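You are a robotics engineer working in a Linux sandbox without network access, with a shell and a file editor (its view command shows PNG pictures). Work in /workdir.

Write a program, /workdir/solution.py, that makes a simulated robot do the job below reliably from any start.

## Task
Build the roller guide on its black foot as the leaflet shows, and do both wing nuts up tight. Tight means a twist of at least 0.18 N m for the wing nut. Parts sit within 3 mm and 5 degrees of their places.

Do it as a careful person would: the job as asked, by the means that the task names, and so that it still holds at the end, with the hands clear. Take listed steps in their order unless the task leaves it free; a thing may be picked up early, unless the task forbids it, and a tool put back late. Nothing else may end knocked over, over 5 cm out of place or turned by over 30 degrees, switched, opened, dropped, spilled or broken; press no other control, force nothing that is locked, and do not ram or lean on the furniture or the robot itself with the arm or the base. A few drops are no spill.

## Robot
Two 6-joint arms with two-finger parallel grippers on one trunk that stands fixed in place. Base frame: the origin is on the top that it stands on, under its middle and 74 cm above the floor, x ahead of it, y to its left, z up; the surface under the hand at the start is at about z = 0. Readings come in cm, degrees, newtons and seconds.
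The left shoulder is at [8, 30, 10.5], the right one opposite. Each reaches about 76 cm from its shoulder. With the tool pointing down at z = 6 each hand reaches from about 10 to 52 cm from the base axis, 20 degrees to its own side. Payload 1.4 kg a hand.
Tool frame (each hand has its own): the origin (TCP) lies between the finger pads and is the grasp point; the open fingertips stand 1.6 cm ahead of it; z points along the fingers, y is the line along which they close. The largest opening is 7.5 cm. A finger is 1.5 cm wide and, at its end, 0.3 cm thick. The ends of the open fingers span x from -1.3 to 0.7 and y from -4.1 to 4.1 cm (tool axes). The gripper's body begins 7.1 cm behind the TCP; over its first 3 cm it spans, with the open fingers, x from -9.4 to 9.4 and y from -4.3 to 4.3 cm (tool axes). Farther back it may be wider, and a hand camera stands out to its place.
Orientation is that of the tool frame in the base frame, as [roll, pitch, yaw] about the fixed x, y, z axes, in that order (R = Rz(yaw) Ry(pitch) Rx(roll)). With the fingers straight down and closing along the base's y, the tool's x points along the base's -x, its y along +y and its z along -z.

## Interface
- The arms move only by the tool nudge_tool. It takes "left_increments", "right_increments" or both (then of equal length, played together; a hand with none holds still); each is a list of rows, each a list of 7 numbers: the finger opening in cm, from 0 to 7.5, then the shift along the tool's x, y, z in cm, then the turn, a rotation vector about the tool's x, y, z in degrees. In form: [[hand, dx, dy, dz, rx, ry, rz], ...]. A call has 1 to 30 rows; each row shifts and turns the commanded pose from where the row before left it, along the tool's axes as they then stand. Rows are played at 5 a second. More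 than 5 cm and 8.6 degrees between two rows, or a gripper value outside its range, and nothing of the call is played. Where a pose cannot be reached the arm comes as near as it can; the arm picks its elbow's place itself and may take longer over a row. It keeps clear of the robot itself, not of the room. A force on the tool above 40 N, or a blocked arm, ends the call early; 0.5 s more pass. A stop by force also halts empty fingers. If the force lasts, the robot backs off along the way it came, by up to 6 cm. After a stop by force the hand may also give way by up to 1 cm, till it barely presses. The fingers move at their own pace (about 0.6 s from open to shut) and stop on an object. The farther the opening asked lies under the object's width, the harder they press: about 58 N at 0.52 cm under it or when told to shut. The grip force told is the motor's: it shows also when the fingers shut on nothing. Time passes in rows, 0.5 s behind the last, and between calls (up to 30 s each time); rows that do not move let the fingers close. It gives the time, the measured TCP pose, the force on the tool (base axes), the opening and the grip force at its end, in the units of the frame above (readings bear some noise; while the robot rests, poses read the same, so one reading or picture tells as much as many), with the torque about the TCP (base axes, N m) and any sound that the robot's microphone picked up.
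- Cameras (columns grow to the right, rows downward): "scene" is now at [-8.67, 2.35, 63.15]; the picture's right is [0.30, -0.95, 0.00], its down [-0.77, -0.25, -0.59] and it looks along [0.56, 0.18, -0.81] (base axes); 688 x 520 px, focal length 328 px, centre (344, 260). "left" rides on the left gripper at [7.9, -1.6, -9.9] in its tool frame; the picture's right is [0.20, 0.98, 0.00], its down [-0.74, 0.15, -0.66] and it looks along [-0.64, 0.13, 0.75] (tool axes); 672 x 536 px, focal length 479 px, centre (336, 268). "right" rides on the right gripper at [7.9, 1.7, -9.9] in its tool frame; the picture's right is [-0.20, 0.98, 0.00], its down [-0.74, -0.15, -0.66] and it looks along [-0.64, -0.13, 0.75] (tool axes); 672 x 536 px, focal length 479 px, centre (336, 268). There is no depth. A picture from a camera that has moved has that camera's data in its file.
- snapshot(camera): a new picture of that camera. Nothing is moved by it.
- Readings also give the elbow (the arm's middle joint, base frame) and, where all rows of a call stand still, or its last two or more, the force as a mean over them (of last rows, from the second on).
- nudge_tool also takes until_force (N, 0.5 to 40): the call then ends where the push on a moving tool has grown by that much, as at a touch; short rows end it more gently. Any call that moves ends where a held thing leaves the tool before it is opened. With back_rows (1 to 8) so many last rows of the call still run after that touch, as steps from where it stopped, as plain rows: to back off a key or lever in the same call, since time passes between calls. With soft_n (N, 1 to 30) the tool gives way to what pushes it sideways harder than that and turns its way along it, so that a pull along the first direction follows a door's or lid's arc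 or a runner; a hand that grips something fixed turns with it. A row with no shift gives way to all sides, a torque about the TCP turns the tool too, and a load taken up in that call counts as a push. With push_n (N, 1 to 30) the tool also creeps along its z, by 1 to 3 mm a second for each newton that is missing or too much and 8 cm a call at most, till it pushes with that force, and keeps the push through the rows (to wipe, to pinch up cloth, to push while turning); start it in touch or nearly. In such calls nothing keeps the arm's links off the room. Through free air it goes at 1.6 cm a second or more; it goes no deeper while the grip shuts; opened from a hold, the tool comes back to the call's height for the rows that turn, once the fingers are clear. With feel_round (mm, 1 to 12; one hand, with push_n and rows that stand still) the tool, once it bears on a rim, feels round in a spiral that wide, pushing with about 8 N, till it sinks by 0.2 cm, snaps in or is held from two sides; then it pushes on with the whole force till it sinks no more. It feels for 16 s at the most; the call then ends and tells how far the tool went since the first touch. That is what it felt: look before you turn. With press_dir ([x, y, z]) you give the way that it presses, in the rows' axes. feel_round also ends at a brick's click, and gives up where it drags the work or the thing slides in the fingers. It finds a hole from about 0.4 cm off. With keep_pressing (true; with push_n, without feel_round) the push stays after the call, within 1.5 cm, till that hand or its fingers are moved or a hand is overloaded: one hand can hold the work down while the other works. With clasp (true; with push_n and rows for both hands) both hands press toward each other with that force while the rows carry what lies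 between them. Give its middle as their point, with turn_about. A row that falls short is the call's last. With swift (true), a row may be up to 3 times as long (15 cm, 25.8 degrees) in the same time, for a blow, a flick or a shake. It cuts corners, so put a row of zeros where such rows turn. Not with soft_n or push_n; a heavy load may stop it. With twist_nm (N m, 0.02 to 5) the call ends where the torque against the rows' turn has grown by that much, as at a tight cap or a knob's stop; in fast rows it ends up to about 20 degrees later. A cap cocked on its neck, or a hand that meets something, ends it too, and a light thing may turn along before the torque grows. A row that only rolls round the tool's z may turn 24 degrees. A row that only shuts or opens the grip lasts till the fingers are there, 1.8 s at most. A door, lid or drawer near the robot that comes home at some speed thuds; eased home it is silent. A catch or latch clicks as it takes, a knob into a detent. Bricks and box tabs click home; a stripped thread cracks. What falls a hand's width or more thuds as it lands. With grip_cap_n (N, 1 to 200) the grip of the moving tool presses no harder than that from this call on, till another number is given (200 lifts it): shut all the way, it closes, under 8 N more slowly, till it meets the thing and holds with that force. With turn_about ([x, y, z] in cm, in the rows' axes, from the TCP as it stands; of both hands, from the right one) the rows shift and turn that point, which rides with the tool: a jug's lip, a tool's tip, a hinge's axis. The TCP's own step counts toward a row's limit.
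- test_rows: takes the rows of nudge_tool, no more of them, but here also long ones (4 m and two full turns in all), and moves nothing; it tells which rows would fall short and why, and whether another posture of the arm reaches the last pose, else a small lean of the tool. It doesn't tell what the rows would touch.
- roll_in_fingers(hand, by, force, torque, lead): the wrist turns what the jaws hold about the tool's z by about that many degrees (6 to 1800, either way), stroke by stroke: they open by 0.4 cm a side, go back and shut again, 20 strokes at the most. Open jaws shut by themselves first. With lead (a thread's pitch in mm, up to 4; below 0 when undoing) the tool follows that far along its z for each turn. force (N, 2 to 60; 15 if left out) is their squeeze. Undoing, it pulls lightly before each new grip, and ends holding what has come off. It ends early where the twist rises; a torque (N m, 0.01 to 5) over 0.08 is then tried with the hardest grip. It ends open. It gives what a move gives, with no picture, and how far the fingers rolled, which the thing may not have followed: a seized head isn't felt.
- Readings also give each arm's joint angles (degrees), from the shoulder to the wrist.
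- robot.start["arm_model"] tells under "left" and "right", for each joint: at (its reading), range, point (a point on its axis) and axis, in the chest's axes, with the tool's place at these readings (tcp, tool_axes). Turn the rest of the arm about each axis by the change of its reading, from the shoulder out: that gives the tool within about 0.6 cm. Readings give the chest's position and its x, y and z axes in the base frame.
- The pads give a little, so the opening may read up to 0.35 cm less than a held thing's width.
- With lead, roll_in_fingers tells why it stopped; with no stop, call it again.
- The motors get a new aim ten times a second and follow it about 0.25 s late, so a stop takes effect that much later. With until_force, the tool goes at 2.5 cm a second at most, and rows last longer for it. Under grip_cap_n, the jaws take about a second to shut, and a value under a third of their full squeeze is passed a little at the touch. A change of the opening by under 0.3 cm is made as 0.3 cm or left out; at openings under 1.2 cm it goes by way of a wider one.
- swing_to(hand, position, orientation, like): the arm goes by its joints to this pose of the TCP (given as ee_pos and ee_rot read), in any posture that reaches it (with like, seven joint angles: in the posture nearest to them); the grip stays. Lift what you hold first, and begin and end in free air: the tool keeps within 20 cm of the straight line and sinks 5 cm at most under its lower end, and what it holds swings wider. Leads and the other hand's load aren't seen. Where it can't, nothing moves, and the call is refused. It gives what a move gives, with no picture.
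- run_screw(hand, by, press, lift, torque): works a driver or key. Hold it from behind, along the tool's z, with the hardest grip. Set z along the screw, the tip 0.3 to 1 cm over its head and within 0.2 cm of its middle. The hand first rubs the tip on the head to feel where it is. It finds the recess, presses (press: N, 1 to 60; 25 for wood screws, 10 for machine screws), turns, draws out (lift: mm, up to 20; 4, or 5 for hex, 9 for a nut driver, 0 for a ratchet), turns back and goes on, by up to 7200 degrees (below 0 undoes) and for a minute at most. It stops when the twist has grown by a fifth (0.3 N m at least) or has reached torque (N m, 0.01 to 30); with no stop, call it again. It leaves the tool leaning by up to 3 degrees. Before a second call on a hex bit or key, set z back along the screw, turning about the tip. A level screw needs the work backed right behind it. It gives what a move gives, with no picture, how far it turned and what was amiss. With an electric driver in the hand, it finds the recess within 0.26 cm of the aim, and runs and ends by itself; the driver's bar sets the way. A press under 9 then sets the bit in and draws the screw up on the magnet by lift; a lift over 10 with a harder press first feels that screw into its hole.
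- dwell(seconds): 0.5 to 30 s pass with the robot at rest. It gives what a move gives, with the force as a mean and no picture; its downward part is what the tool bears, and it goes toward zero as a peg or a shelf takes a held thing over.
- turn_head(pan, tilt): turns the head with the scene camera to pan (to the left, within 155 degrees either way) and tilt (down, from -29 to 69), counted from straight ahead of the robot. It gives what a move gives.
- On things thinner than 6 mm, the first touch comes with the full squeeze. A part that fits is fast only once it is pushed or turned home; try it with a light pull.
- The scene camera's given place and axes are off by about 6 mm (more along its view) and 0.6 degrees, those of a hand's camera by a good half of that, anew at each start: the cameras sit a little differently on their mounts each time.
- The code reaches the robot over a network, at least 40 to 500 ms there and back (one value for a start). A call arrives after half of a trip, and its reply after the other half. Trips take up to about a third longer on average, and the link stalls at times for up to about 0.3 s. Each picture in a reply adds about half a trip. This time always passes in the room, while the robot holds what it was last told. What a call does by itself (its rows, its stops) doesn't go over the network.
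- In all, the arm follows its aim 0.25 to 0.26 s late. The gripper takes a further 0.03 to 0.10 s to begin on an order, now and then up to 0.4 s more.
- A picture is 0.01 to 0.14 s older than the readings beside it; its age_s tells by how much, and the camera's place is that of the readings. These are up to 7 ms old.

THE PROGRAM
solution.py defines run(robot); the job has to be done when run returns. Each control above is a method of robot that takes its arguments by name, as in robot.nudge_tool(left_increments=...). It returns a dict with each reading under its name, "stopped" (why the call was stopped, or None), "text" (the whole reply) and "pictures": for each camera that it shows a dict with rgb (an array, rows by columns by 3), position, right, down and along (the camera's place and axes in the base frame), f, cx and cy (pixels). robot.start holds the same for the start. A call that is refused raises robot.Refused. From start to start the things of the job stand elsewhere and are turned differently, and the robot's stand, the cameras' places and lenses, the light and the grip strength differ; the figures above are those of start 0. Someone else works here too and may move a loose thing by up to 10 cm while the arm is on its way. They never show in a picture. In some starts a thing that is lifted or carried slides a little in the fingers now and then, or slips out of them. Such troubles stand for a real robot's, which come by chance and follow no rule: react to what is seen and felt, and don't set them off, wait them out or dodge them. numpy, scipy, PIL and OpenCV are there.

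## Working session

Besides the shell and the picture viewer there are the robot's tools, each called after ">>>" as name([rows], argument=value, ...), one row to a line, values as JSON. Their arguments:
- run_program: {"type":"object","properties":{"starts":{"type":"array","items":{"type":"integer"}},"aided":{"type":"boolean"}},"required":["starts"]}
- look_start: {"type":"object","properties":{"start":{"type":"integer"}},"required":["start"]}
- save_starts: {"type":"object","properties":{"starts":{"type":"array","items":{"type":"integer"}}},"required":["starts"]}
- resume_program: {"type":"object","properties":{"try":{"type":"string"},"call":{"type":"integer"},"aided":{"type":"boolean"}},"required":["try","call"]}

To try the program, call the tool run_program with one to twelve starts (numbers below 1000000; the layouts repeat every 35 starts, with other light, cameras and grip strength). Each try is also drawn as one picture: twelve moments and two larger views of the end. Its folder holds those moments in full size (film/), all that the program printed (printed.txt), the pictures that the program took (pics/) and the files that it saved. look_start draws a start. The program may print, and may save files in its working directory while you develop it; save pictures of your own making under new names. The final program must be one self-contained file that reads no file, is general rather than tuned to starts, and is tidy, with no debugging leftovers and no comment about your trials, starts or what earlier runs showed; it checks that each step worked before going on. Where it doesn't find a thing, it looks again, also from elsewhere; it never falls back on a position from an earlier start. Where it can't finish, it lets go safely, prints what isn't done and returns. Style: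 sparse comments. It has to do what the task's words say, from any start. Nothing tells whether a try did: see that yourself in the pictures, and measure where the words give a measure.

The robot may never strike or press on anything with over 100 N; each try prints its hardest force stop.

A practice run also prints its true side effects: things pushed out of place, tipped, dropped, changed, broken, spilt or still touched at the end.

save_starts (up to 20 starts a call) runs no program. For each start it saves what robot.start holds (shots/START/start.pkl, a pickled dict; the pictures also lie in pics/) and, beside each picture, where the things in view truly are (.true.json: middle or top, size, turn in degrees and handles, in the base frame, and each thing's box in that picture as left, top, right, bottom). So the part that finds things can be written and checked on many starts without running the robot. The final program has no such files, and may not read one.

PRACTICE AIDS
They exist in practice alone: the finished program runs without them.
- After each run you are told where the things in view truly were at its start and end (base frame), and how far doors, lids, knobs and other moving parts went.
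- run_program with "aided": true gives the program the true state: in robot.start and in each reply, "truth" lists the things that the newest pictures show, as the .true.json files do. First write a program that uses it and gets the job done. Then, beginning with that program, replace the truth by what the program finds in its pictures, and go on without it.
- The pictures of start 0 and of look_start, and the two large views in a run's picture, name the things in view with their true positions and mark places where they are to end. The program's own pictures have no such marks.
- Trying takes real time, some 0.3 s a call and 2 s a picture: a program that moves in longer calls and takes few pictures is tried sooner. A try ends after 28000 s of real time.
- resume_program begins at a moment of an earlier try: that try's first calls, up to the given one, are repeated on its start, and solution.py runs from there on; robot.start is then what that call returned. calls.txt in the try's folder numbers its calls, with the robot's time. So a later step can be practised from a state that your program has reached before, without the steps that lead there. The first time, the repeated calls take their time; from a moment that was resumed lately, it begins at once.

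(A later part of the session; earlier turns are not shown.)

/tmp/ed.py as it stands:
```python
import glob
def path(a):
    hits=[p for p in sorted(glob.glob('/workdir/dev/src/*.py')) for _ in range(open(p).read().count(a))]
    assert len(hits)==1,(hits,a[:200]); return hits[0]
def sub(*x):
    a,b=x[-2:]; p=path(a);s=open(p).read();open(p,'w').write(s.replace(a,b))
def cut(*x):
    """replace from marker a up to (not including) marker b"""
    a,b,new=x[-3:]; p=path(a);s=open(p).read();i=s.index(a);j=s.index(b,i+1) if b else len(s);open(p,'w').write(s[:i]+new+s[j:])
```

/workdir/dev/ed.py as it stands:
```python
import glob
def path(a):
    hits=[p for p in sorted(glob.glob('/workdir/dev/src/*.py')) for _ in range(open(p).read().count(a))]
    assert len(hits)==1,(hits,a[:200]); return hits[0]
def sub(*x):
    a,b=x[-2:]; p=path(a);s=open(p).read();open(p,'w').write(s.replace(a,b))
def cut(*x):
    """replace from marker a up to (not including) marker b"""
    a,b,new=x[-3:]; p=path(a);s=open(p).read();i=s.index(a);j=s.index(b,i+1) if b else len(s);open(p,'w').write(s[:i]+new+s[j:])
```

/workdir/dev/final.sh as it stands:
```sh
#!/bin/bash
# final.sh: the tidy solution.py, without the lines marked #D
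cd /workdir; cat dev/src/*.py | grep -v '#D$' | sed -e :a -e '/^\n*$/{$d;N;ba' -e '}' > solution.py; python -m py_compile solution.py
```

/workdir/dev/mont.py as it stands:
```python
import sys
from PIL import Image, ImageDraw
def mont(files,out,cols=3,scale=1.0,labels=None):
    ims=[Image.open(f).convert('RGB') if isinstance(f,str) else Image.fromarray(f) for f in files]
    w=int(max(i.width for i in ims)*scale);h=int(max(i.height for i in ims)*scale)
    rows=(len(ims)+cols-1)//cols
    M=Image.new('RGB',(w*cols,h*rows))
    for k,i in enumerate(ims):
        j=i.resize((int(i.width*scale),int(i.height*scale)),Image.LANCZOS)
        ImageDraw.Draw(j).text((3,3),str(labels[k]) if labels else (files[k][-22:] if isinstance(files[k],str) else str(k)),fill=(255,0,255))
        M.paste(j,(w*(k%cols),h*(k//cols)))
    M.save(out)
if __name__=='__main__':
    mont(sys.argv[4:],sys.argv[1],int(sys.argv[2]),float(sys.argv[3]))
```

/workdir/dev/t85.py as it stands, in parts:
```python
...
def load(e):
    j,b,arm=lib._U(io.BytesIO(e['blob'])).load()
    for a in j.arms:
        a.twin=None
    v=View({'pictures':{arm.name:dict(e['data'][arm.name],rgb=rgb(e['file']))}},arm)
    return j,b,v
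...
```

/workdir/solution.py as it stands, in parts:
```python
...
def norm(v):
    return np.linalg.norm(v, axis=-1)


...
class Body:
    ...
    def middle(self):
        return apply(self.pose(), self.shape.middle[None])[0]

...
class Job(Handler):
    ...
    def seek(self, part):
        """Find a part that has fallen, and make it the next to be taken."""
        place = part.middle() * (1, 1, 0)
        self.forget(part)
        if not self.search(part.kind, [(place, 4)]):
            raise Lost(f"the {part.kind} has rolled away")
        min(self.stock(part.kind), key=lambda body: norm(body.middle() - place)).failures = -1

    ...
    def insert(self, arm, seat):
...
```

```bash
cd /workdir; for s in 128 1012 1060 1063; do echo == $s; awk '/dropped on purpose/{f=1} f' runs/055_start$s/say.txt | grep -h "spotted\|plan\|SETBACK\|shut\|in hand\|set down\|TRUE\|STOP" | cut -c1-150 | head -24; done
```

```text
== 128
== 1012
 70  136 SETBACK dropped on purpose
 73  139 TRUE axle foot [36.9, 30.7] -33.00
 75  143 TRUE axle [-2.68 -1.38  2.  ] tilt 90 yaw -111.0 [-3.55 -0.04  3.1 ] tilt 0 yaw -138.0 foot [36.9, 30.7] -33.00
 77  146 TRUE axle [-2.68 -1.38  2.  ] tilt 90 yaw -111.0 [-3.55 -0.04  3.1 ] tilt 0 yaw -138.0 foot [36.9, 30.7] -33.00
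 79  153 TRUE axle [-2.68 -1.38  2.  ] tilt 90 yaw -111.0 [-3.55 -0.04  3.1 ] tilt 0 yaw -138.0 foot [36.9, 30.7] -33.00
 81  158 spotted washer [54.12  32.941  1.851] 0.69 0.79/98/3.4
 83  161 spotted nut [38.914 26.214  2.44 ] 0.63 0.51/158/3.2
 83  161 spotted axle [39.864 30.977  2.   ] 0.46 0.65/218/0.6
 85  167 spotted bush [48.192 23.887  1.4  ] 0.88 0.98/201/0.2
 87  174 spotted axle [39.228 31.201  2.   ] 0.65 0.96/286/0.4
 87  174 SETBACK the axle is not at its seat
 89  178 plan axle [39.314 31.163  2.   ] left cost 6.6 tilt 50 goal [36.277 31.487  0.452]
 91  182 replan left cost 6.6 tilt 50 goal [36.301 31.508  0.448]
 94  187 shut 0.65 [-1.59  1.03  2.19]
 96  189 in hand [-0.524  0.443 -2.237  0.252 -0.719  0.021]
114  226 TRUE axle [-0.   0.   3.1] tilt 180 yaw 164.0 foot [36.6, 30.7] -33.00
116  232 TRUE axle [-0.   0.   3.1] tilt 180 yaw 164.0 foot [36.6, 30.7] -33.00
== 1060
 73  143 SETBACK dropped on purpose
 76  146 TRUE axle foot [19.6, 10.4] -146.00
 78  149 TRUE axle foot [19.6, 10.4] -146.00
 80  153 TRUE axle [2.9  2.51 2.  ] tilt 90 yaw 147.0 foot [19.6, 10.4] -146.00
 82  156 TRUE axle [2.9  2.51 2.  ] tilt 90 yaw 147.0 foot [19.6, 10.4] -146.00
 84  163 TRUE axle [2.9  2.51 2.  ] tilt 90 yaw 147.0 foot [19.6, 10.4] -146.00
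 86  167 spotted nut [23.351  0.769  0.84 ] 0.70 0.57/155/1.0
 86  167 spotted axle [21.129 13.313  2.   ] 0.64 0.90/260/0.3
 86  167 SETBACK the axle is not at its seat
 88  171 plan axle [54.649 13.325  3.099] left cost 0.7 tilt 20 goal [20.053  9.613  0.455]
 91  177 replan left cost 0.7 tilt 20 goal [20.055  9.62   0.456]
 96  185 shut 0.65 [-3.56  0.64  0.38]
 99  189 in hand [-0.039  0.552 -0.553  0.638  0.351  0.025]
111  209 TRUE axle [0.  0.  3.1] tilt 0 yaw 169.0 foot [19.6, 10.4] -146.00
113  212 TRUE axle [0.  0.  3.1] tilt 0 yaw 169.0 foot [19.6, 10.4] -146.00
== 1063
```

```bash
cd /workdir/dev; python - <<'E'
from ed import *
sub("""key=lambda body: norm(body.middle() - place)).failures = -1""","""key=lambda body: norm(body.middle() - place)).failures = -2""")
E
cd /workdir; cp -r dev/src dev/src_v13; dev/final.sh && python dev/unused.py && cp solution.py dev/final_v13.py; diff dev/final_v12.py solution.py; awk 'length>120' solution.py | wc -l
```

```text
unused ['run']
1000c1000,1002
<     return np.min([nearest(balls, radii, GUARD_POLE),
---
>     ahead, aside = chain[4][..., 0, 3], chain[4][..., 1, 3] * np.sign(arm.base[1])
>     return np.min([np.maximum(ahead - 2, aside + 1.4 * ahead),  # a wrist behind the pole would hook round it
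>                    nearest(balls, radii, GUARD_POLE),
1262c1264
<                 self.grey &= ~(cells & swollen(dim, 1))
---
>                 self.grey &= ~cells | (swollen(~swollen(dim, 1), 1) & ~swollen(~cells, 3))
1348a1351,1357
> def catches(tool, opening, points):
>     """Whether any of some points lies between the fingers."""
>     points = apply(inverse(tool), points)
>     points = points[np.abs(points[:, 1]) < opening / 2] * (1, 0, 1) + 0.1 * Y
>     return any(np.any(solid.distance(points) < 0.25) for solid in FINGERS[1])
> 
> 
1427c1436,1437
<     best = None
---
>     best, level = None, apply(pose, SHAPES[kind].middle[None])[0, 2]
>     taller = {arm: obstacles[arm][obstacles[arm][:, 2] > level] for arm, _, _ in arms}
1437a1448,1449
>         if not upright(pose) and any(catches(tool, opening, taller[arm]) for tool in tools):
>             continue
2205c2217
<         min(self.stock(part.kind), key=lambda body: norm(body.middle() - place)).failures = -1
---
>         min(self.stock(part.kind), key=lambda body: norm(body.middle() - place)).failures = -2
2340c2352,2354
<         seen = scores and max(np.mean(scores) + 0.15, scores[-1]) > 0.68
---
>         mixed_up = any(other.kind == part.kind and norm(other.middle() - part.middle()) < 1.5
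>                        for other in self.built if other is not part)
>         seen = scores and max(np.mean(scores) + 0.15, scores[-1]) > 0.68 and not mixed_up
0
```

>>> run_program(starts=[129,130,131,132,133,134,135,136,137,138,139,140])

```text
start 129: the program ran to its end; ended at 1186 s after 410 calls; force stops 0; side effects: none; picture: runs/056_start129/film.png
truly, at the start (base frame, cm): guide foot middle [34.3, 20.2, 3.4], turned 100.0 degrees; steel axle middle [47.7, 44.3, 3.1], turned -99.0 degrees; thrust washer middle [18.0, 54.5, 1.9], turned -114.0 degrees; bronze bush middle [43.2, 26.1, 1.4], turned 42.0 degrees; guide roller middle [15.8, 10.8, 1.3], turned -103.0 degrees; steel axle middle [47.0, 39.8, 3.1], turned -99.0 degrees; thrust washer middle [16.0, 49.9, 1.9], turned -114.0 degrees; bronze bush middle [39.7, 41.0, 1.4], turned -87.0 degrees; guide roller middle [17.8, -4.3, 1.3], turned -132.0 degrees; steel axle middle [46.3, 35.4, 3.1], turned -99.0 degrees; thrust washer middle [14.0, 45.4, 1.9], turned -114.0 degrees; bronze bush middle [50.4, 26.8, 1.4], turned -35.0 degrees; guide roller middle [27.2, 5.5, 1.3], turned -108.0 degrees; top rail middle [45.8, -4.9, 0.6], turned 93.0 degrees; spacer middle [37.2, -8.9, 1.6], turned 147.0 degrees; spacer middle [31.5, -14.6, 1.6], turned -106.0 degrees
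truly, at the end (base frame, cm): guide foot middle [34.3, 20.2, 3.4], turned 100.0 degrees; steel axle middle [34.3, 20.2, 3.1], turned -112.0 degrees; bronze bush middle [43.2, 26.1, 1.4], turned 42.0 degrees; guide roller middle [15.8, 10.8, 1.3], turned -103.0 degrees; steel axle middle [33.0, 22.5, 2.0], turned 173.0 degrees; guide roller middle [17.8, -4.3, 1.3], turned -132.0 degrees; steel axle middle [34.9, 16.6, 3.1], turned -50.0 degrees; guide roller middle [27.2, 5.5, 1.3], turned -108.0 degrees; top rail middle [45.8, -4.9, 0.6], turned 93.0 degrees; spacer middle [37.2, -8.9, 1.6], turned 147.0 degrees; spacer middle [31.5, -14.6, 1.6], turned -106.0 degrees; wing nut middle [35.7, -4.2, 0.9], turned 138.0 degrees; wing nut middle [45.6, 11.2, 0.9], turned 9.0 degrees; collet chuck middle [17.6, -88.0, 7.1], turned -90.0 degrees
Setback: the stand is not where it was seen
Setback: the left arm was stopped: stopped in row 15 (left hand): the held thing left the tool; the commanded pose is now the measured one
The axle has slipped out.
Setback: the axle has rolled away
Setback: the stand is not where it was seen
Setback: no axle where one was expected
Setback: no axle where one was expected
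Setback: no axle where one was expected
Setback: no axle where one was expected
Setback: no axle where one was expected
Setback: no axle was seen
Setback: the stand is not where it was seen
Setback: no way to take the axle
Setback: no way to take the axle
Setback: no way to take the axle
Setback: no axle where one was expected
Setback: no axle where one was expected
Setback: no axle where one was expected
Setback: no axle where one was expected
Setback: no axle where one was expected
Giving up: no axle where one was expected
Not done: fit the axle at +3.6 cm along the foot; fit the washer at -3.6 cm along the foot; fit the washer at +0.0 cm along the foot; fit the washer at +3.6 cm along the foot; fit the bush at -3.6 cm along the foot; fit the bush at +0.0 cm along the foot; fit the bush at +3.6 cm along the foot; fit the roller at -3.6 cm along the foot; fit the roller at +0.0 cm along the foot; fit the roller at +3.6 cm along the foot; fit the spacer at -6.3 cm along the foot; fit the spacer at +6.3 cm along the foot; fit the rail at +0.0 cm along the foot; fit the nut at -6.3 cm along the foot; fit the nut at +6.3 cm along the foot

start 130: the program ran to its end; ended at 1531 s after 742 calls; force stops 0; side effects: none; picture: runs/056_start130/film.png
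truly, at the start (base frame, cm): guide foot middle [36.9, 14.8, 3.4], turned 0.0 degrees; steel axle middle [47.0, 44.4, 3.1], turned -98.0 degrees; thrust washer middle [26.5, 46.9, 1.9], turned -93.0 degrees; bronze bush middle [28.5, 29.3, 1.4], turned 20.0 degrees; guide roller middle [29.8, 3.3, 1.3], turned 76.0 degrees; steel axle middle [46.4, 40.0, 3.1], turned -98.0 degrees; thrust washer middle [26.3, 41.9, 1.9], turned -93.0 degrees; guide roller middle [18.4, 18.1, 1.3], turned 47.0 degrees; steel axle middle [45.8, 35.5, 3.1], turned -98.0 degrees; thrust washer middle [26.1, 36.9, 1.9], turned -93.0 degrees; guide roller middle [16.7, 11.4, 1.3], turned 76.0 degrees; top rail middle [46.6, -9.4, 0.6], turned -49.0 degrees; spacer middle [30.8, 25.5, 1.6], turned -117.0 degrees; spacer middle [43.8, 6.1, 1.6], turned -30.0 degrees; wing nut middle [30.0, -13.0, 0.9], turned -53.0 degrees; wing nut middle [21.0, 1.4, 0.9], turned -23.0 degrees
truly, at the end (base frame, cm): guide foot middle [36.6, 12.6, 3.4], turned -37.0 degrees; guide roller middle [33.8, 14.7, 3.2], turned 54.0 degrees; guide roller middle [39.5, 10.4, 3.2], turned 44.0 degrees; guide roller middle [36.6, 12.6, 3.2], turned 98.0 degrees; top rail middle [36.7, 12.6, 5.4], turned -38.0 degrees; spacer middle [41.6, 8.8, 3.2], turned -156.0 degrees; spacer middle [31.6, 16.5, 3.2], turned -67.0 degrees; wing nut middle [31.6, 16.4, 6.8], turned -37.0 degrees; wing nut middle [41.6, 8.8, 6.8], turned -121.0 degrees
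A nut holds against 0.81 N m.
A nut holds against 0.55 N m.
A nut holds against 0.56 N m.
A nut holds against 0.59 N m.
A nut holds against 0.44 N m.
The guide is built and both nuts are tight.

start 131: the program ran to its end; ended at 1351 s after 703 calls; force stops 0; side effects: none; picture: runs/056_start131/film.png
truly, at the start (base frame, cm): guide foot middle [17.6, 8.7, 3.4], turned 51.0 degrees; steel axle middle [44.6, 34.9, 3.1], turned -90.0 degrees; thrust washer middle [24.1, 34.9, 1.9], turned -52.0 degrees; bronze bush middle [36.9, 8.0, 1.4], turned -86.0 degrees; guide roller middle [30.3, -31.0, 1.3], turned 98.0 degrees; steel axle middle [44.6, 30.4, 3.1], turned -90.0 degrees; thrust washer middle [27.1, 31.0, 1.9], turned -52.0 degrees; bronze bush middle [37.0, 12.7, 1.4], turned 11.0 degrees; guide roller middle [22.7, -38.6, 1.3], turned -167.0 degrees; steel axle middle [44.6, 25.9, 3.1], turned -90.0 degrees; thrust washer middle [30.2, 27.0, 1.9], turned -52.0 degrees; bronze bush middle [43.8, -5.0, 1.4], turned 162.0 degrees; guide roller middle [43.4, -26.4, 1.3], turned 105.0 degrees; top rail middle [51.2, -16.9, 0.6], turned 72.0 degrees; spacer middle [45.3, 2.9, 1.6], turned 101.0 degrees; spacer middle [32.3, -4.4, 1.6], turned 94.0 degrees
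truly, at the end (base frame, cm): guide foot middle [17.7, 8.8, 3.4], turned 45.0 degrees; steel axle middle [20.3, 11.4, 3.1], turned 150.0 degrees; guide roller middle [20.2, 11.3, 3.2], turned -66.0 degrees; steel axle middle [17.7, 8.8, 3.1], turned -147.0 degrees; guide roller middle [17.7, 8.8, 3.2], turned 150.0 degrees; top rail middle [17.8, 8.8, 5.4], turned 45.0 degrees; spacer middle [13.3, 4.3, 3.2], turned 109.0 degrees; wing nut middle [22.2, 13.3, 6.8], turned 173.0 degrees; wing nut middle [13.3, 4.3, 6.8], turned 124.0 degrees
A nut holds against 0.68 N m.
A nut holds against 0.66 N m.
A nut holds against 0.78 N m.
A nut holds against 0.59 N m.
The guide is built and both nuts are tight.

start 132: the program ran to its end; ended at 1487 s after 756 calls; force stops 0; side effects: none; picture: runs/056_start132/film.png
truly, at the start (base frame, cm): guide foot middle [28.3, -2.4, 3.4], turned -14.0 degrees; steel axle middle [44.2, 21.7, 3.1], turned -93.0 degrees; thrust washer middle [30.4, 25.4, 1.9], turned -97.0 degrees; bronze bush middle [36.6, 7.7, 1.4], turned 173.0 degrees; guide roller middle [19.7, 9.2, 1.3], turned 134.0 degrees; steel axle middle [44.0, 17.2, 3.1], turned -93.0 degrees; thrust washer middle [29.8, 20.5, 1.9], turned -97.0 degrees; bronze bush middle [13.7, 24.4, 1.4], turned -172.0 degrees; guide roller middle [55.5, -22.3, 1.3], turned -107.0 degrees; steel axle middle [43.8, 12.8, 3.1], turned -93.0 degrees; thrust washer middle [29.1, 15.5, 1.9], turned -97.0 degrees; bronze bush middle [29.9, 7.6, 1.4], turned -29.0 degrees; guide roller middle [23.3, -14.9, 1.3], turned 111.0 degrees; top rail middle [27.5, -33.9, 0.6], turned 107.0 degrees; spacer middle [46.0, -36.0, 1.6], turned 167.0 degrees; wing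 nut middle [42.0, 3.4, 0.9], turned 50.0 degrees
truly, at the end (base frame, cm): guide foot middle [27.9, -1.6, 3.4], turned -18.0 degrees; steel axle middle [31.3, -2.8, 3.1], turned -144.0 degrees; guide roller middle [31.3, -2.8, 3.2], turned 178.0 degrees; steel axle middle [27.9, -1.6, 3.1], turned -109.0 degrees; guide roller middle [24.4, -0.5, 3.2], turned -108.0 degrees; guide roller middle [27.9, -1.6, 3.2], turned 169.0 degrees; top rail middle [27.9, -1.6, 5.4], turned 161.0 degrees; spacer middle [21.9, 0.3, 3.2], turned -151.0 degrees; spacer middle [33.9, -3.6, 3.2], turned -24.0 degrees; wing nut middle [33.8, -3.6, 6.8], turned 99.0 degrees; wing nut middle [21.9, 0.3, 6.8], turned -93.0 degrees
A nut holds against 0.91 N m.
A nut holds against 0.62 N m.
A nut holds against 0.61 N m.
A nut holds against 0.72 N m.
The guide is built and both nuts are tight.

start 133: the program ran to its end; ended at 1769 s after 835 calls; force stops 0; side effects: none; picture: runs/056_start133/film.png
truly, at the start (base frame, cm): guide foot middle [49.7, 14.1, 3.4], turned -53.0 degrees; steel axle middle [70.7, 26.8, 3.1], turned -137.0 degrees; thrust washer middle [58.8, 41.0, 1.9], turned -152.0 degrees; bronze bush middle [39.9, 11.3, 1.4], turned -151.0 degrees; guide roller middle [41.3, 27.3, 1.3], turned 34.0 degrees; steel axle middle [67.4, 23.7, 3.1], turned -137.0 degrees; thrust washer middle [54.4, 38.7, 1.9], turned -152.0 degrees; bronze bush middle [65.9, 31.9, 1.4], turned 146.0 degrees; guide roller middle [20.3, 2.0, 1.3], turned 54.0 degrees; thrust washer middle [49.9, 36.3, 1.9], turned -152.0 degrees; bronze bush middle [36.0, 45.6, 1.4], turned -26.0 degrees; guide roller middle [45.9, 5.5, 1.3], turned -147.0 degrees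; top rail middle [37.9, -19.0, 0.6], turned 2.0 degrees; spacer middle [26.8, 18.2, 1.6], turned -45.0 degrees; spacer middle [15.8, -21.9, 1.6], turned -154.0 degrees; wing nut middle [30.1, 11.4, 0.9], turned -102.0 degrees
truly, at the end (base frame, cm): guide foot middle [42.0, 17.2, 3.4], turned -106.0 degrees; steel axle middle [42.9, 20.7, 3.1], turned 118.0 degrees; guide roller middle [42.0, 17.2, 3.2], turned -73.0 degrees; steel axle middle [42.0, 17.2, 3.1], turned 150.0 degrees; guide roller middle [41.0, 13.8, 3.2], turned 22.0 degrees; steel axle middle [41.0, 13.7, 3.1], turned 166.0 degrees; guide roller middle [42.9, 20.7, 3.2], turned 89.0 degrees; top rail middle [42.0, 17.2, 5.4], turned 74.0 degrees; spacer middle [40.3, 11.1, 3.2], turned -106.0 degrees; wing nut middle [40.2, 11.1, 6.8], turned 0.0 degrees; wing nut middle [43.7, 23.3, 6.8], turned 30.0 degrees; collet chuck middle [-47.2, -61.0, 7.1], turned -135.0 degrees; collet chuck middle [-49.8, -53.5, 7.1], turned -135.0 degrees; collet chuck middle [-52.1, -66.0, 7.1], turned -135.0 degrees; chuck stand middle [-52.2, -61.0, 3.9], turned -135.0 degrees
A nut holds against 0.56 N m.
A nut holds against 0.56 N m.
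A nut holds against 0.63 N m.
A nut holds against 0.58 N m.
The guide is built and both nuts are tight.

start 134: the program ran to its end; ended at 3935 s after 1545 calls; force stops 0; side effects: none; picture: runs/056_start134/film.png
truly, at the start (base frame, cm): guide foot middle [30.4, 6.2, 3.4], turned -157.0 degrees; steel axle middle [45.0, 36.5, 3.1], turned -91.0 degrees; thrust washer middle [27.8, 30.4, 1.9], turned -96.0 degrees; bronze bush middle [40.1, 21.7, 1.4], turned -178.0 degrees; guide roller middle [29.2, -31.5, 1.3], turned 132.0 degrees; steel axle middle [44.9, 32.0, 3.1], turned -91.0 degrees; thrust washer middle [27.3, 25.4, 1.9], turned -96.0 degrees; bronze bush middle [43.1, 7.8, 1.4], turned 13.0 degrees; guide roller middle [40.5, -32.8, 1.3], turned 24.0 degrees; steel axle middle [44.8, 27.5, 3.1], turned -91.0 degrees; thrust washer middle [26.7, 20.4, 1.9], turned -96.0 degrees; bronze bush middle [9.0, 14.9, 1.4], turned 22.0 degrees; top rail middle [46.7, -8.0, 0.6], turned -108.0 degrees; spacer middle [25.0, -4.2, 1.6], turned 11.0 degrees; spacer middle [39.0, -13.0, 1.6], turned 139.0 degrees; wing nut middle [12.8, -6.6, 0.9], turned -131.0 degrees
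truly, at the end (base frame, cm): guide foot middle [30.1, 6.6, 3.4], turned -157.0 degrees; steel axle middle [26.8, 5.2, 3.1], turned -82.0 degrees; guide roller middle [26.8, 5.2, 3.2], turned 142.0 degrees; steel axle middle [30.1, 6.6, 3.1], turned -142.0 degrees; guide roller middle [33.4, 8.0, 3.2], turned 92.0 degrees; steel axle middle [33.4, 8.0, 3.1], turned -142.0 degrees; guide roller middle [30.1, 6.6, 3.2], turned -14.0 degrees; top rail middle [30.1, 6.7, 5.4], turned 23.0 degrees; spacer middle [24.3, 4.2, 3.2], turned -155.0 degrees; wing nut middle [35.9, 9.1, 6.8], turned 2.0 degrees; wing nut middle [24.3, 4.2, 6.8], turned 164.0 degrees
Setback: no roller where one was expected
Setback: no roller was seen
Setback: the right arm was stopped: stopped in row 8 (right hand): the held thing left the tool; the commanded pose is now the measured one
The rail has slipped out.
A nut holds against 0.62 N m.
Setback: no nut was seen
Setback: no nut where one was expected
Setback: no nut was seen
Setback: no nut where one was expected
Setback: no nut was seen
Setback: no nut where one was expected
Setback: no nut was seen
Setback: no nut where one was expected
Setback: no nut was seen
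Setback: no nut where one was expected
Setback: no nut was seen
Setback: no nut where one was expected
A nut holds against 0.60 N m.
A nut holds against 0.61 N m.
A nut holds against 0.62 N m.
The guide is built and both nuts are tight.

start 135: the program ran to its end; ended at 1944 s after 881 calls; force stops 0; side effects: none; picture: runs/056_start135/film.png
truly, at the start (base frame, cm): guide foot middle [36.0, 13.4, 3.4], turned -2.0 degrees; steel axle middle [40.8, 32.2, 3.1], turned -79.0 degrees; bronze bush middle [30.7, 31.6, 2.2], turned 155.0 degrees; guide roller middle [50.0, -6.8, 1.3], turned -112.0 degrees; steel axle middle [41.7, 27.7, 3.1], turned -79.0 degrees; bronze bush middle [18.7, 16.5, 1.4], turned 171.0 degrees; guide roller middle [47.0, 0.8, 1.3], turned 83.0 degrees; steel axle middle [42.5, 23.3, 3.1], turned -79.0 degrees; thrust washer middle [22.2, 33.7, 1.9], turned -96.0 degrees; bronze bush middle [20.9, 21.5, 1.4], turned 166.0 degrees; guide roller middle [29.9, -9.2, 1.3], turned 4.0 degrees; top rail middle [50.2, -16.5, 0.6], turned 4.0 degrees; spacer middle [11.7, -8.2, 1.6], turned 23.0 degrees; spacer middle [33.1, 4.3, 1.6], turned -44.0 degrees; wing nut middle [54.7, -23.9, 0.9], turned 174.0 degrees; wing nut middle [36.5, -34.4, 0.9], turned 147.0 degrees
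truly, at the end (base frame, cm): guide foot middle [36.7, 13.9, 3.4], turned -5.0 degrees; guide roller middle [33.2, 14.2, 3.2], turned -86.0 degrees; guide roller middle [36.8, 13.9, 3.2], turned 109.0 degrees; steel axle middle [33.2, 14.2, 3.1], turned -80.0 degrees; guide roller middle [40.4, 13.6, 3.2], turned 14.0 degrees; top rail middle [36.8, 13.9, 5.4], turned -5.0 degrees; spacer middle [30.5, 14.5, 3.2], turned 64.0 degrees; wing nut middle [30.5, 14.5, 6.8], turned 0.0 degrees; wing nut middle [43.0, 13.4, 6.8], turned -89.0 degrees
A nut holds against 0.67 N m.
A nut holds against 0.59 N m.
A nut holds against 0.65 N m.
A nut holds against 0.64 N m.
A nut holds against 0.56 N m.
A nut holds against 0.67 N m.
The guide is built and both nuts are tight.

start 136: the program ran to its end; ended at 1445 s after 747 calls; force stops 1, the hardest at 40 N; side effects: none; picture: runs/056_start136/film.png
truly, at the start (base frame, cm): guide foot middle [32.8, 7.0, 3.4], turned 102.0 degrees; steel axle middle [42.3, 45.1, 3.1], turned -70.0 degrees; bronze bush middle [40.2, 25.4, 1.4], turned -150.0 degrees; guide roller middle [43.6, 7.0, 1.3], turned 0.0 degrees; steel axle middle [43.9, 40.8, 3.1], turned -70.0 degrees; thrust washer middle [20.6, 36.4, 1.9], turned -69.0 degrees; bronze bush middle [18.2, 13.4, 1.4], turned 21.0 degrees; guide roller middle [7.9, 2.2, 1.3], turned -165.0 degrees; steel axle middle [45.4, 36.6, 3.1], turned -70.0 degrees; thrust washer middle [22.4, 31.8, 1.9], turned -69.0 degrees; bronze bush middle [29.1, 21.2, 1.4], turned -135.0 degrees; guide roller middle [15.4, 4.8, 1.3], turned 23.0 degrees; top rail middle [39.6, -34.1, 0.6], turned 15.0 degrees; spacer middle [42.7, 0.6, 1.6], turned -107.0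 degrees; spacer middle [18.0, -17.7, 1.6], turned 150.0 degrees; wing nut middle [40.3, -24.8, 0.9], turned 90.0 degrees
truly, at the end (base frame, cm): guide foot middle [33.1, 7.0, 3.4], turned 94.0 degrees; steel axle middle [33.4, 3.5, 3.1], turned -173.0 degrees; guide roller middle [32.8, 10.6, 3.2], turned -55.0 degrees; steel axle middle [33.1, 7.1, 3.1], turned -114.0 degrees; guide roller middle [33.1, 7.1, 3.2], turned -131.0 degrees; steel axle middle [32.8, 10.7, 3.1], turned -161.0 degrees; guide roller middle [33.4, 3.5, 3.2], turned -3.0 degrees; top rail middle [33.1, 7.0, 5.4], turned 94.0 degrees; spacer middle [32.6, 13.4, 3.2], turned -175.0 degrees; wing nut middle [32.7, 13.3, 6.8], turned 175.0 degrees; wing nut middle [33.5, 0.8, 6.8], turned -48.0 degrees
Setback: no nut where one was expected
Setback: the right arm was stopped: stopped in row 4 (right hand): the force on the tool passed its limit at 40 N (the readings are from after the stop); the commanded pose is now the measured one
A nut holds against 0.80 N m.
A nut holds against 0.59 N m.
A nut holds against 0.59 N m.
A nut holds against 0.72 N m.
The guide is built and both nuts are tight.

start 137: the program ran to its end; ended at 2171 s after 985 calls; force stops 0; side effects: none; picture: runs/056_start137/film.png
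truly, at the start (base frame, cm): guide foot middle [36.9, 30.7, 3.4], turned -33.0 degrees; thrust washer middle [61.4, 38.9, 1.9], turned -136.0 degrees; bronze bush middle [61.3, 16.5, 1.4], turned 128.0 degrees; guide roller middle [52.3, 19.8, 1.3], turned 116.0 degrees; steel axle middle [68.3, 23.8, 3.1], turned -148.0 degrees; thrust washer middle [57.8, 35.4, 1.9], turned -136.0 degrees; bronze bush middle [74.4, 34.4, 1.4], turned 30.0 degrees; guide roller middle [28.5, -23.2, 1.3], turned 49.0 degrees; steel axle middle [64.5, 21.5, 3.1], turned -148.0 degrees; thrust washer middle [54.3, 31.9, 1.9], turned -136.0 degrees; bronze bush middle [48.7, 23.0, 1.4], turned 17.0 degrees; guide roller middle [25.4, 9.7, 1.3], turned 166.0 degrees; top rail middle [49.1, 7.7, 0.6], turned -129.0 degrees; spacer middle [21.9, 18.6, 1.6], turned -161.0 degrees; spacer middle [16.9, -3.1, 1.6], turned -152.0 degrees; wing nut middle [12.3, -11.0, 0.9], turned 63.0 degrees
truly, at the end (base frame, cm): guide foot middle [37.3, 32.1, 3.4], turned -61.0 degrees; steel axle middle [37.3, 32.1, 3.1], turned -173.0 degrees; guide roller middle [37.3, 32.1, 3.2], turned 57.0 degrees; guide roller middle [35.5, 35.2, 3.2], turned 63.0 degrees; steel axle middle [35.6, 35.2, 3.1], turned -105.0 degrees; guide roller middle [39.0, 29.0, 3.2], turned 150.0 degrees; top rail middle [37.3, 32.1, 5.4], turned -61.0 degrees; spacer middle [40.4, 26.6, 3.2], turned -177.0 degrees; spacer middle [34.3, 37.6, 3.2], turned -90.0 degrees; wing nut middle [40.3, 26.6, 6.8], turned -179.0 degrees; wing nut middle [34.3, 37.6, 6.8], turned -128.0 degrees; collet chuck middle [-47.2, -61.0, 7.1], turned -135.0 degrees; collet chuck middle [-49.8, -53.5, 7.1], turned -135.0 degrees; chuck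 stand middle [-52.2, -61.0, 3.9], turned -135.0 degrees
Setback: the axle has turned in the fingers
Setback: no axle where one was expected
Setback: no axle was seen
Setback: the washer is not at its seat
A nut holds against 0.47 N m.
Setback: the foot is not where it was
A nut holds against 0.61 N m.
A nut holds against 0.68 N m.
A nut holds against 0.56 N m.
The guide is built and both nuts are tight.

start 138: the program ran to its end; ended at 1693 s after 717 calls; force stops 0; side effects: none; picture: runs/056_start138/film.png
truly, at the start (base frame, cm): guide foot middle [37.8, 20.3, 3.4], turned -42.0 degrees; steel axle middle [70.1, 34.3, 3.1], turned -104.0 degrees; thrust washer middle [53.3, 39.3, 1.9], turned -133.0 degrees; bronze bush middle [26.8, 38.9, 1.4], turned 57.0 degrees; guide roller middle [15.0, -8.8, 1.3], turned 51.0 degrees; steel axle middle [69.0, 29.9, 3.1], turned -104.0 degrees; thrust washer middle [49.9, 35.6, 1.9], turned -133.0 degrees; bronze bush middle [49.1, 27.2, 2.2], turned -158.0 degrees; guide roller middle [3.2, 12.5, 1.3], turned -74.0 degrees; steel axle middle [67.9, 25.5, 3.1], turned -104.0 degrees; thrust washer middle [46.5, 32.0, 1.9], turned -133.0 degrees; bronze bush middle [64.5, 45.3, 1.4], turned -146.0 degrees; guide roller middle [24.5, -18.2, 1.3], turned -48.0 degrees; top rail middle [36.6, -16.4, 0.6], turned 139.0 degrees; spacer middle [16.2, -1.9, 1.6], turned -93.0 degrees; spacer middle [14.6, 8.8, 1.6], turned -54.0 degrees
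truly, at the end (base frame, cm): guide foot middle [37.5, 20.6, 3.4], turned -42.0 degrees; steel axle middle [34.8, 23.0, 3.1], turned -148.0 degrees; guide roller middle [37.5, 20.6, 3.2], turned 84.0 degrees; steel axle middle [40.1, 18.1, 3.1], turned -117.0 degrees; guide roller middle [40.2, 18.1, 3.2], turned -35.0 degrees; steel axle middle [37.5, 20.6, 3.1], turned -118.0 degrees; guide roller middle [34.8, 23.0, 3.2], turned -27.0 degrees; top rail middle [37.5, 20.6, 5.4], turned 137.0 degrees; spacer middle [32.9, 24.8, 3.2], turned -31.0 degrees; spacer middle [42.1, 16.3, 3.2], turned -19.0 degrees; wing nut middle [32.8, 24.8, 6.8], turned 27.0 degrees; wing nut middle [42.1, 16.3, 6.8], turned -162.0 degrees
A nut holds against 0.56 N m.
Setback: no nut where one was expected
A nut holds against 0.56 N m.
A nut holds against 0.66 N m.
A nut holds against 0.57 N m.
The guide is built and both nuts are tight.

start 139: the program ran to its end; ended at 1746 s after 743 calls; force stops 0; side effects: none; picture: runs/056_start139/film.png
truly, at the start (base frame, cm): guide foot middle [30.3, 14.4, 3.4], turned -91.0 degrees; steel axle middle [44.5, 39.7, 3.1], turned -109.0 degrees; thrust washer middle [26.6, 38.9, 1.9], turned -85.0 degrees; bronze bush middle [18.4, 28.6, 1.4], turned 46.0 degrees; guide roller middle [23.0, -7.7, 1.3], turned -101.0 degrees; steel axle middle [43.0, 35.5, 3.1], turned -109.0 degrees; thrust washer middle [27.0, 33.9, 1.9], turned -85.0 degrees; bronze bush middle [19.5, 23.8, 1.4], turned -161.0 degrees; guide roller middle [47.5, -14.9, 1.3], turned 64.0 degrees; steel axle middle [41.6, 31.2, 3.1], turned -109.0 degrees; thrust washer middle [27.5, 28.9, 1.9], turned -85.0 degrees; bronze bush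 middle [51.9, 27.0, 1.4], turned -7.0 degrees; guide roller middle [39.2, -31.4, 1.3], turned 18.0 degrees; top rail middle [50.1, -27.3, 0.6], turned 117.0 degrees; spacer middle [47.5, 11.7, 1.6], turned -4.0 degrees; spacer middle [21.0, 12.5, 1.6], turned 1.0 degrees
truly, at the end (base frame, cm): guide foot middle [30.1, 14.7, 3.4], turned -91.0 degrees; steel axle middle [30.1, 18.3, 3.1], turned 152.0 degrees; guide roller middle [30.0, 11.1, 3.2], turned -117.0 degrees; guide roller middle [30.1, 14.7, 3.2], turned 63.0 degrees; steel axle middle [30.1, 14.7, 3.1], turned -135.0 degrees; guide roller middle [30.1, 18.3, 3.2], turned 105.0 degrees; top rail middle [30.1, 14.7, 5.4], turned -91.0 degrees; spacer middle [30.2, 21.0, 3.2], turned 63.0 degrees; wing nut middle [30.0, 8.4, 6.8], turned -5.0 degrees; wing nut middle [30.2, 21.0, 6.8], turned 18.0 degrees
A nut holds against 0.63 N m.
A nut holds against 0.67 N m.
A nut holds against 0.56 N m.
A nut holds against 0.72 N m.
The guide is built and both nuts are tight.

start 140: the program ran to its end; ended at 1534 s after 767 calls; force stops 1, the hardest at 40 N; side effects: none; picture: runs/056_start140/film.png
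truly, at the start (base frame, cm): guide foot middle [40.3, 23.3, 3.4], turned -135.0 degrees; steel axle middle [75.5, 34.0, 3.1], turned -140.0 degrees; guide roller middle [31.9, -16.1, 1.3], turned 147.0 degrees; steel axle middle [72.0, 31.2, 3.1], turned -140.0 degrees; thrust washer middle [53.9, 38.8, 1.9], turned -131.0 degrees; bronze bush middle [31.3, 27.6, 1.4], turned -86.0 degrees; guide roller middle [23.0, -7.2, 1.3], turned -165.0 degrees; steel axle middle [68.6, 28.3, 3.1], turned -140.0 degrees; thrust washer middle [50.6, 35.0, 1.9], turned -131.0 degrees; bronze bush middle [63.6, 33.3, 0.7], turned -131.0 degrees; guide roller middle [32.1, -1.3, 1.3], turned -90.0 degrees; top rail middle [23.5, 34.5, 0.6], turned 4.0 degrees; spacer middle [46.3, 14.6, 1.6], turned -37.0 degrees; spacer middle [51.2, 20.8, 1.6], turned -23.0 degrees; wing nut middle [13.5, 1.6, 0.9], turned -50.0 degrees; wing nut middle [46.2, 1.8, 0.9], turned 166.0 degrees
truly, at the end (base frame, cm): guide foot middle [41.8, 20.9, 3.4], turned -161.0 degrees; steel axle middle [38.4, 19.8, 3.1], turned 139.0 degrees; guide roller middle [38.4, 19.7, 3.2], turned -138.0 degrees; steel axle middle [41.7, 20.9, 3.1], turned -176.0 degrees; guide roller middle [45.1, 22.2, 3.2], turned -69.0 degrees; steel axle middle [45.2, 22.2, 3.1], turned -146.0 degrees; guide roller middle [41.7, 20.9, 3.2], turned -10.0 degrees; top rail middle [41.8, 21.0, 5.4], turned 19.0 degrees; spacer middle [35.8, 18.9, 3.2], turned -38.0 degrees; wing nut middle [47.7, 23.0, 6.8], turned 12.0 degrees; wing nut middle [35.8, 18.9, 6.8], turned 167.0 degrees; collet chuck middle [-47.2, -54.0, 7.1], turned -135.0 degrees
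Setback: the left arm was stopped: stopped in row 5 (left hand): the force on the tool passed its limit at 40 N (the readings are from after the stop); the commanded pose is now the measured one
Setback: no washer was seen
A nut holds against 0.56 N m.
A nut holds against 0.53 N m.
A nut holds against 0.59 N m.
A nut holds against 0.49 N m.
The guide is built and both nuts are tight.
```

```bash
cd /workdir; cmp solution.py dev/final_v13.py && echo same; export OMP_NUM_THREADS=1
python - <<'E'
import glob,sys
sys.path.insert(0,'dev')
from mont import mont
fs=[];ls=[]
for s in range(129,141):
    p=sorted((f for f in glob.glob(f'runs/056_start{s}/pics/*.png') if 'scene' not in f),key=lambda f:int(f.split('/')[-1].split('_')[0]))
    from PIL import Image
    import numpy as np
    im=Image.open(f'runs/056_start{s}/film.png').convert('RGB')
    fs.append(np.array(im.crop((50,600,590,1000)))); ls.append(s)
mont(fs,'/tmp/m.png',4,0.85,ls)
E
ls runs/056_start137/film
```

```text
same
00_0s.png
01_72s.png
02_128s.png
03_261s.png
04_524s.png
05_614s.png
06_845s.png
07_1049s.png
08_1437s.png
09_1823s.png
10_1927s.png
11_2171s.png
```

View /tmp/m.png

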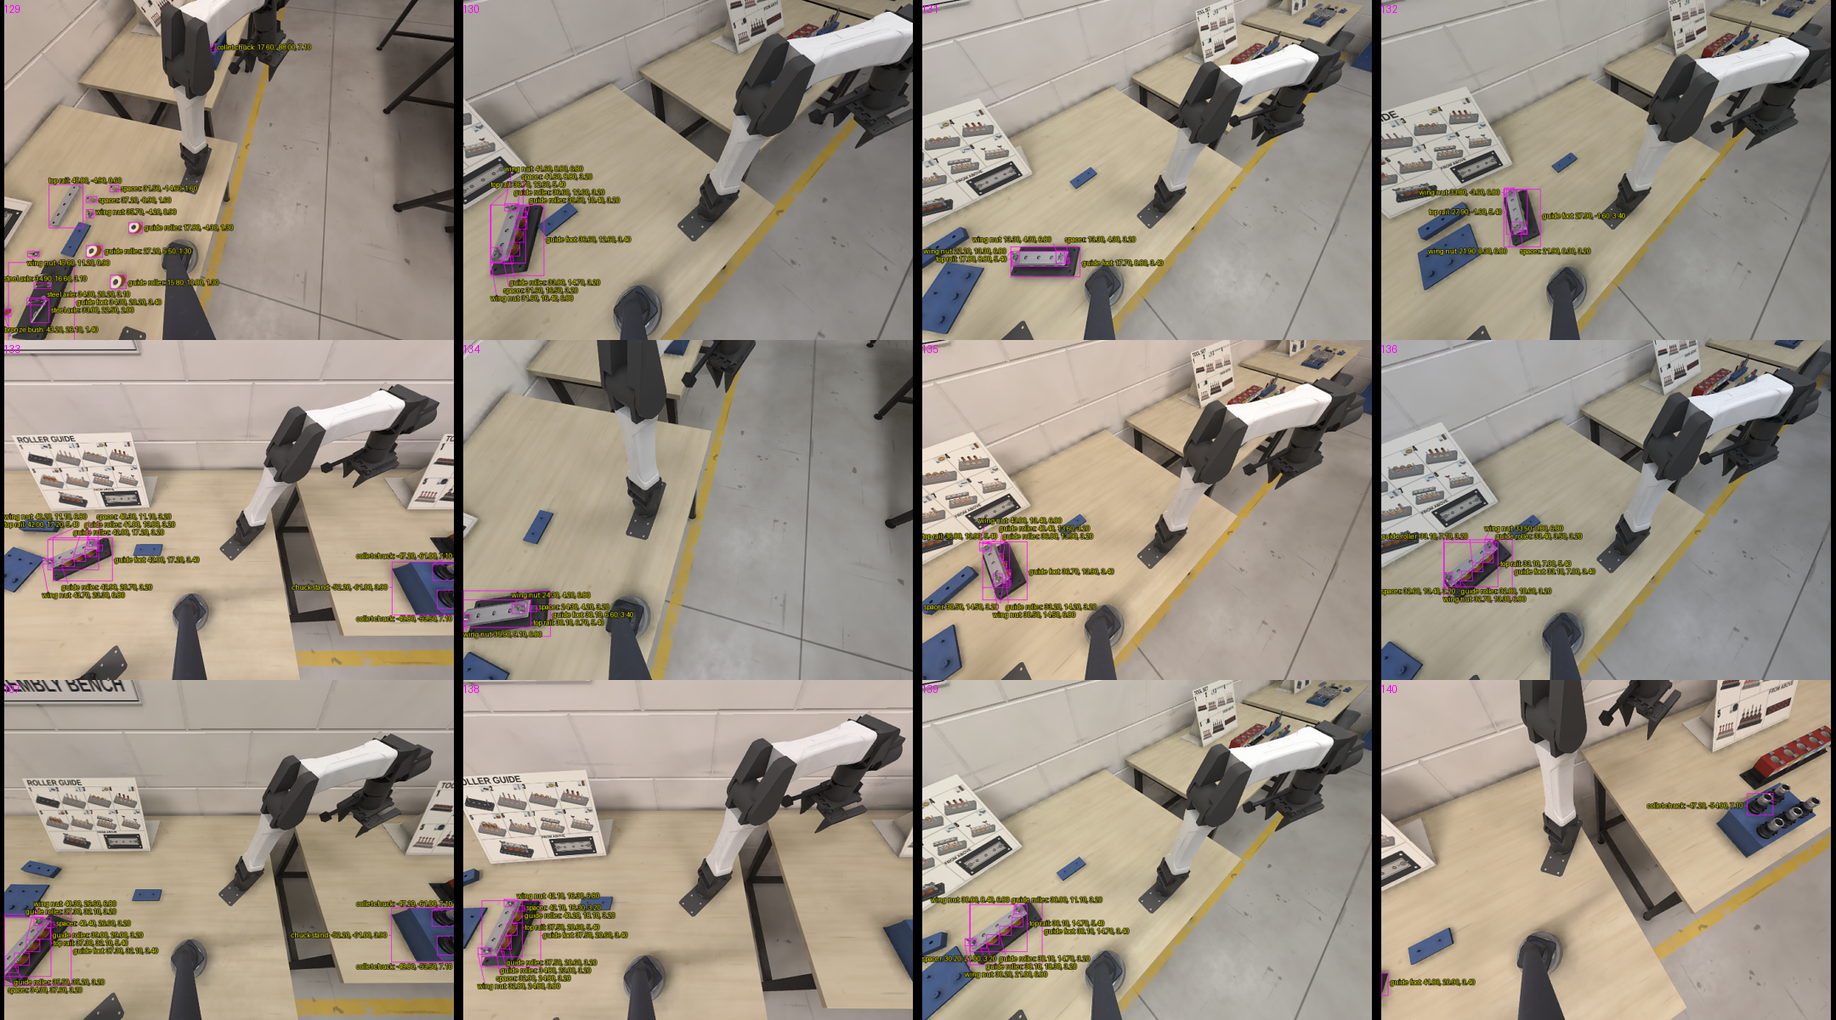

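```bash
cd /workdir; export OMP_NUM_THREADS=1
timeout 100 python - <<'E'
import glob,sys,json
import numpy as np
sys.path.insert(0,'dev')
from mont import mont
feet={129:(34.3,20.2),131:(17.6,8.7),134:(30.3,6.4),137:(36.9,30.7),140:(40.3,23.3)}
fs=[];ls=[]
for s,shares in ((131,(.5,.55,.6,.65,.7)),(137,(.2,.3,.45,.62,.7)),(134,(.35,.42,.5,.9,.99)),(129,(.25,.35,.5,.75,.9))):
    p=sorted((f for f in glob.glob(f'runs/056_start{s}/pics/*.png') if 'scene' not in f),key=lambda f:int(f.split('/')[-1].split('_')[0]))
    ok=[]
    for k,f in enumerate(p):
        d=json.load(open(f[:-4]+'.json')); v=np.r_[feet[s],3]-d['position']; z=v@d['along']
        if 19<z<34 and abs(v@d['right'])/z<.25 and -.45<(v@d['down'])/z<-.1: ok.append(k)
    for sh in shares:
        k=min(ok,key=lambda k:abs(k-sh*len(p))); fs.append(p[k]); ls.append(f'{s} {p[k][-13:]}')
mont(fs,'/tmp/m.png',5,0.55,ls)
E
```

```text
(no output)
```

View /tmp/m.png

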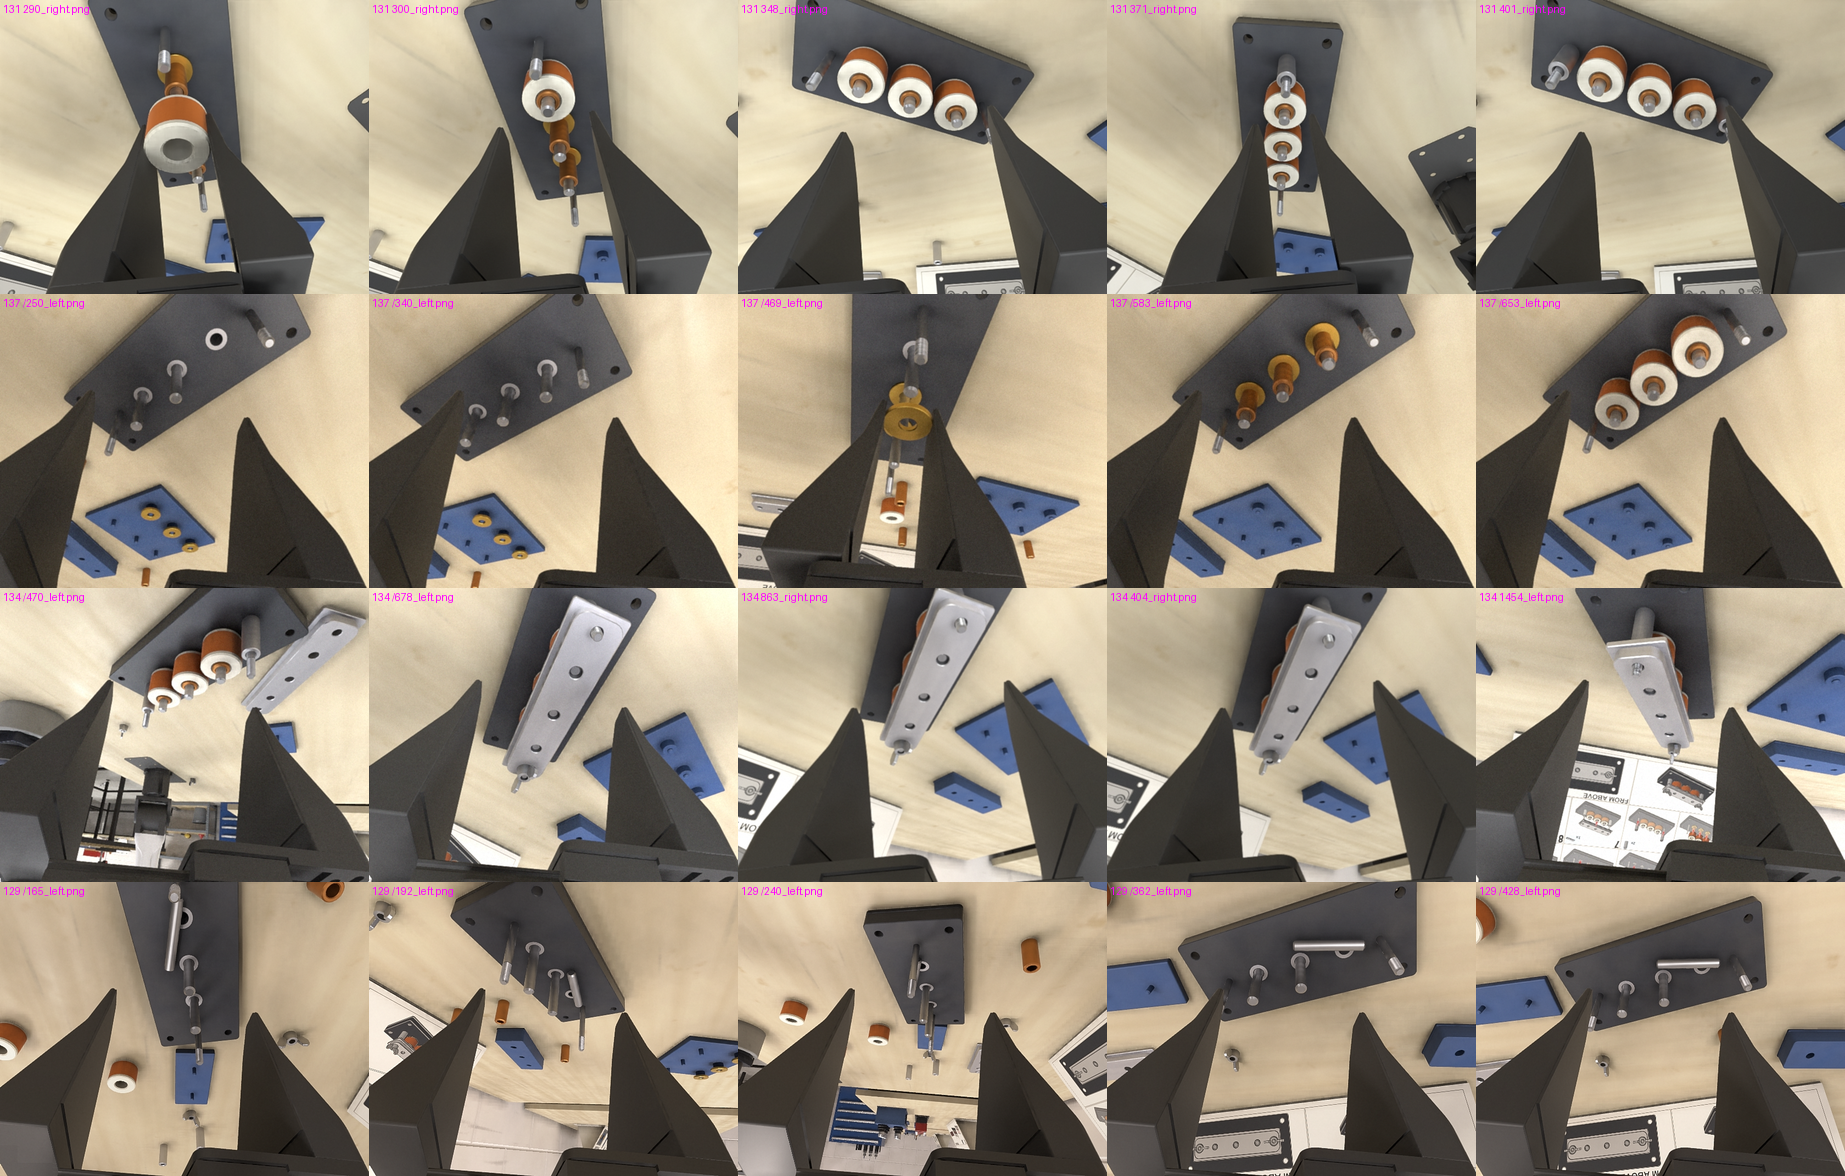

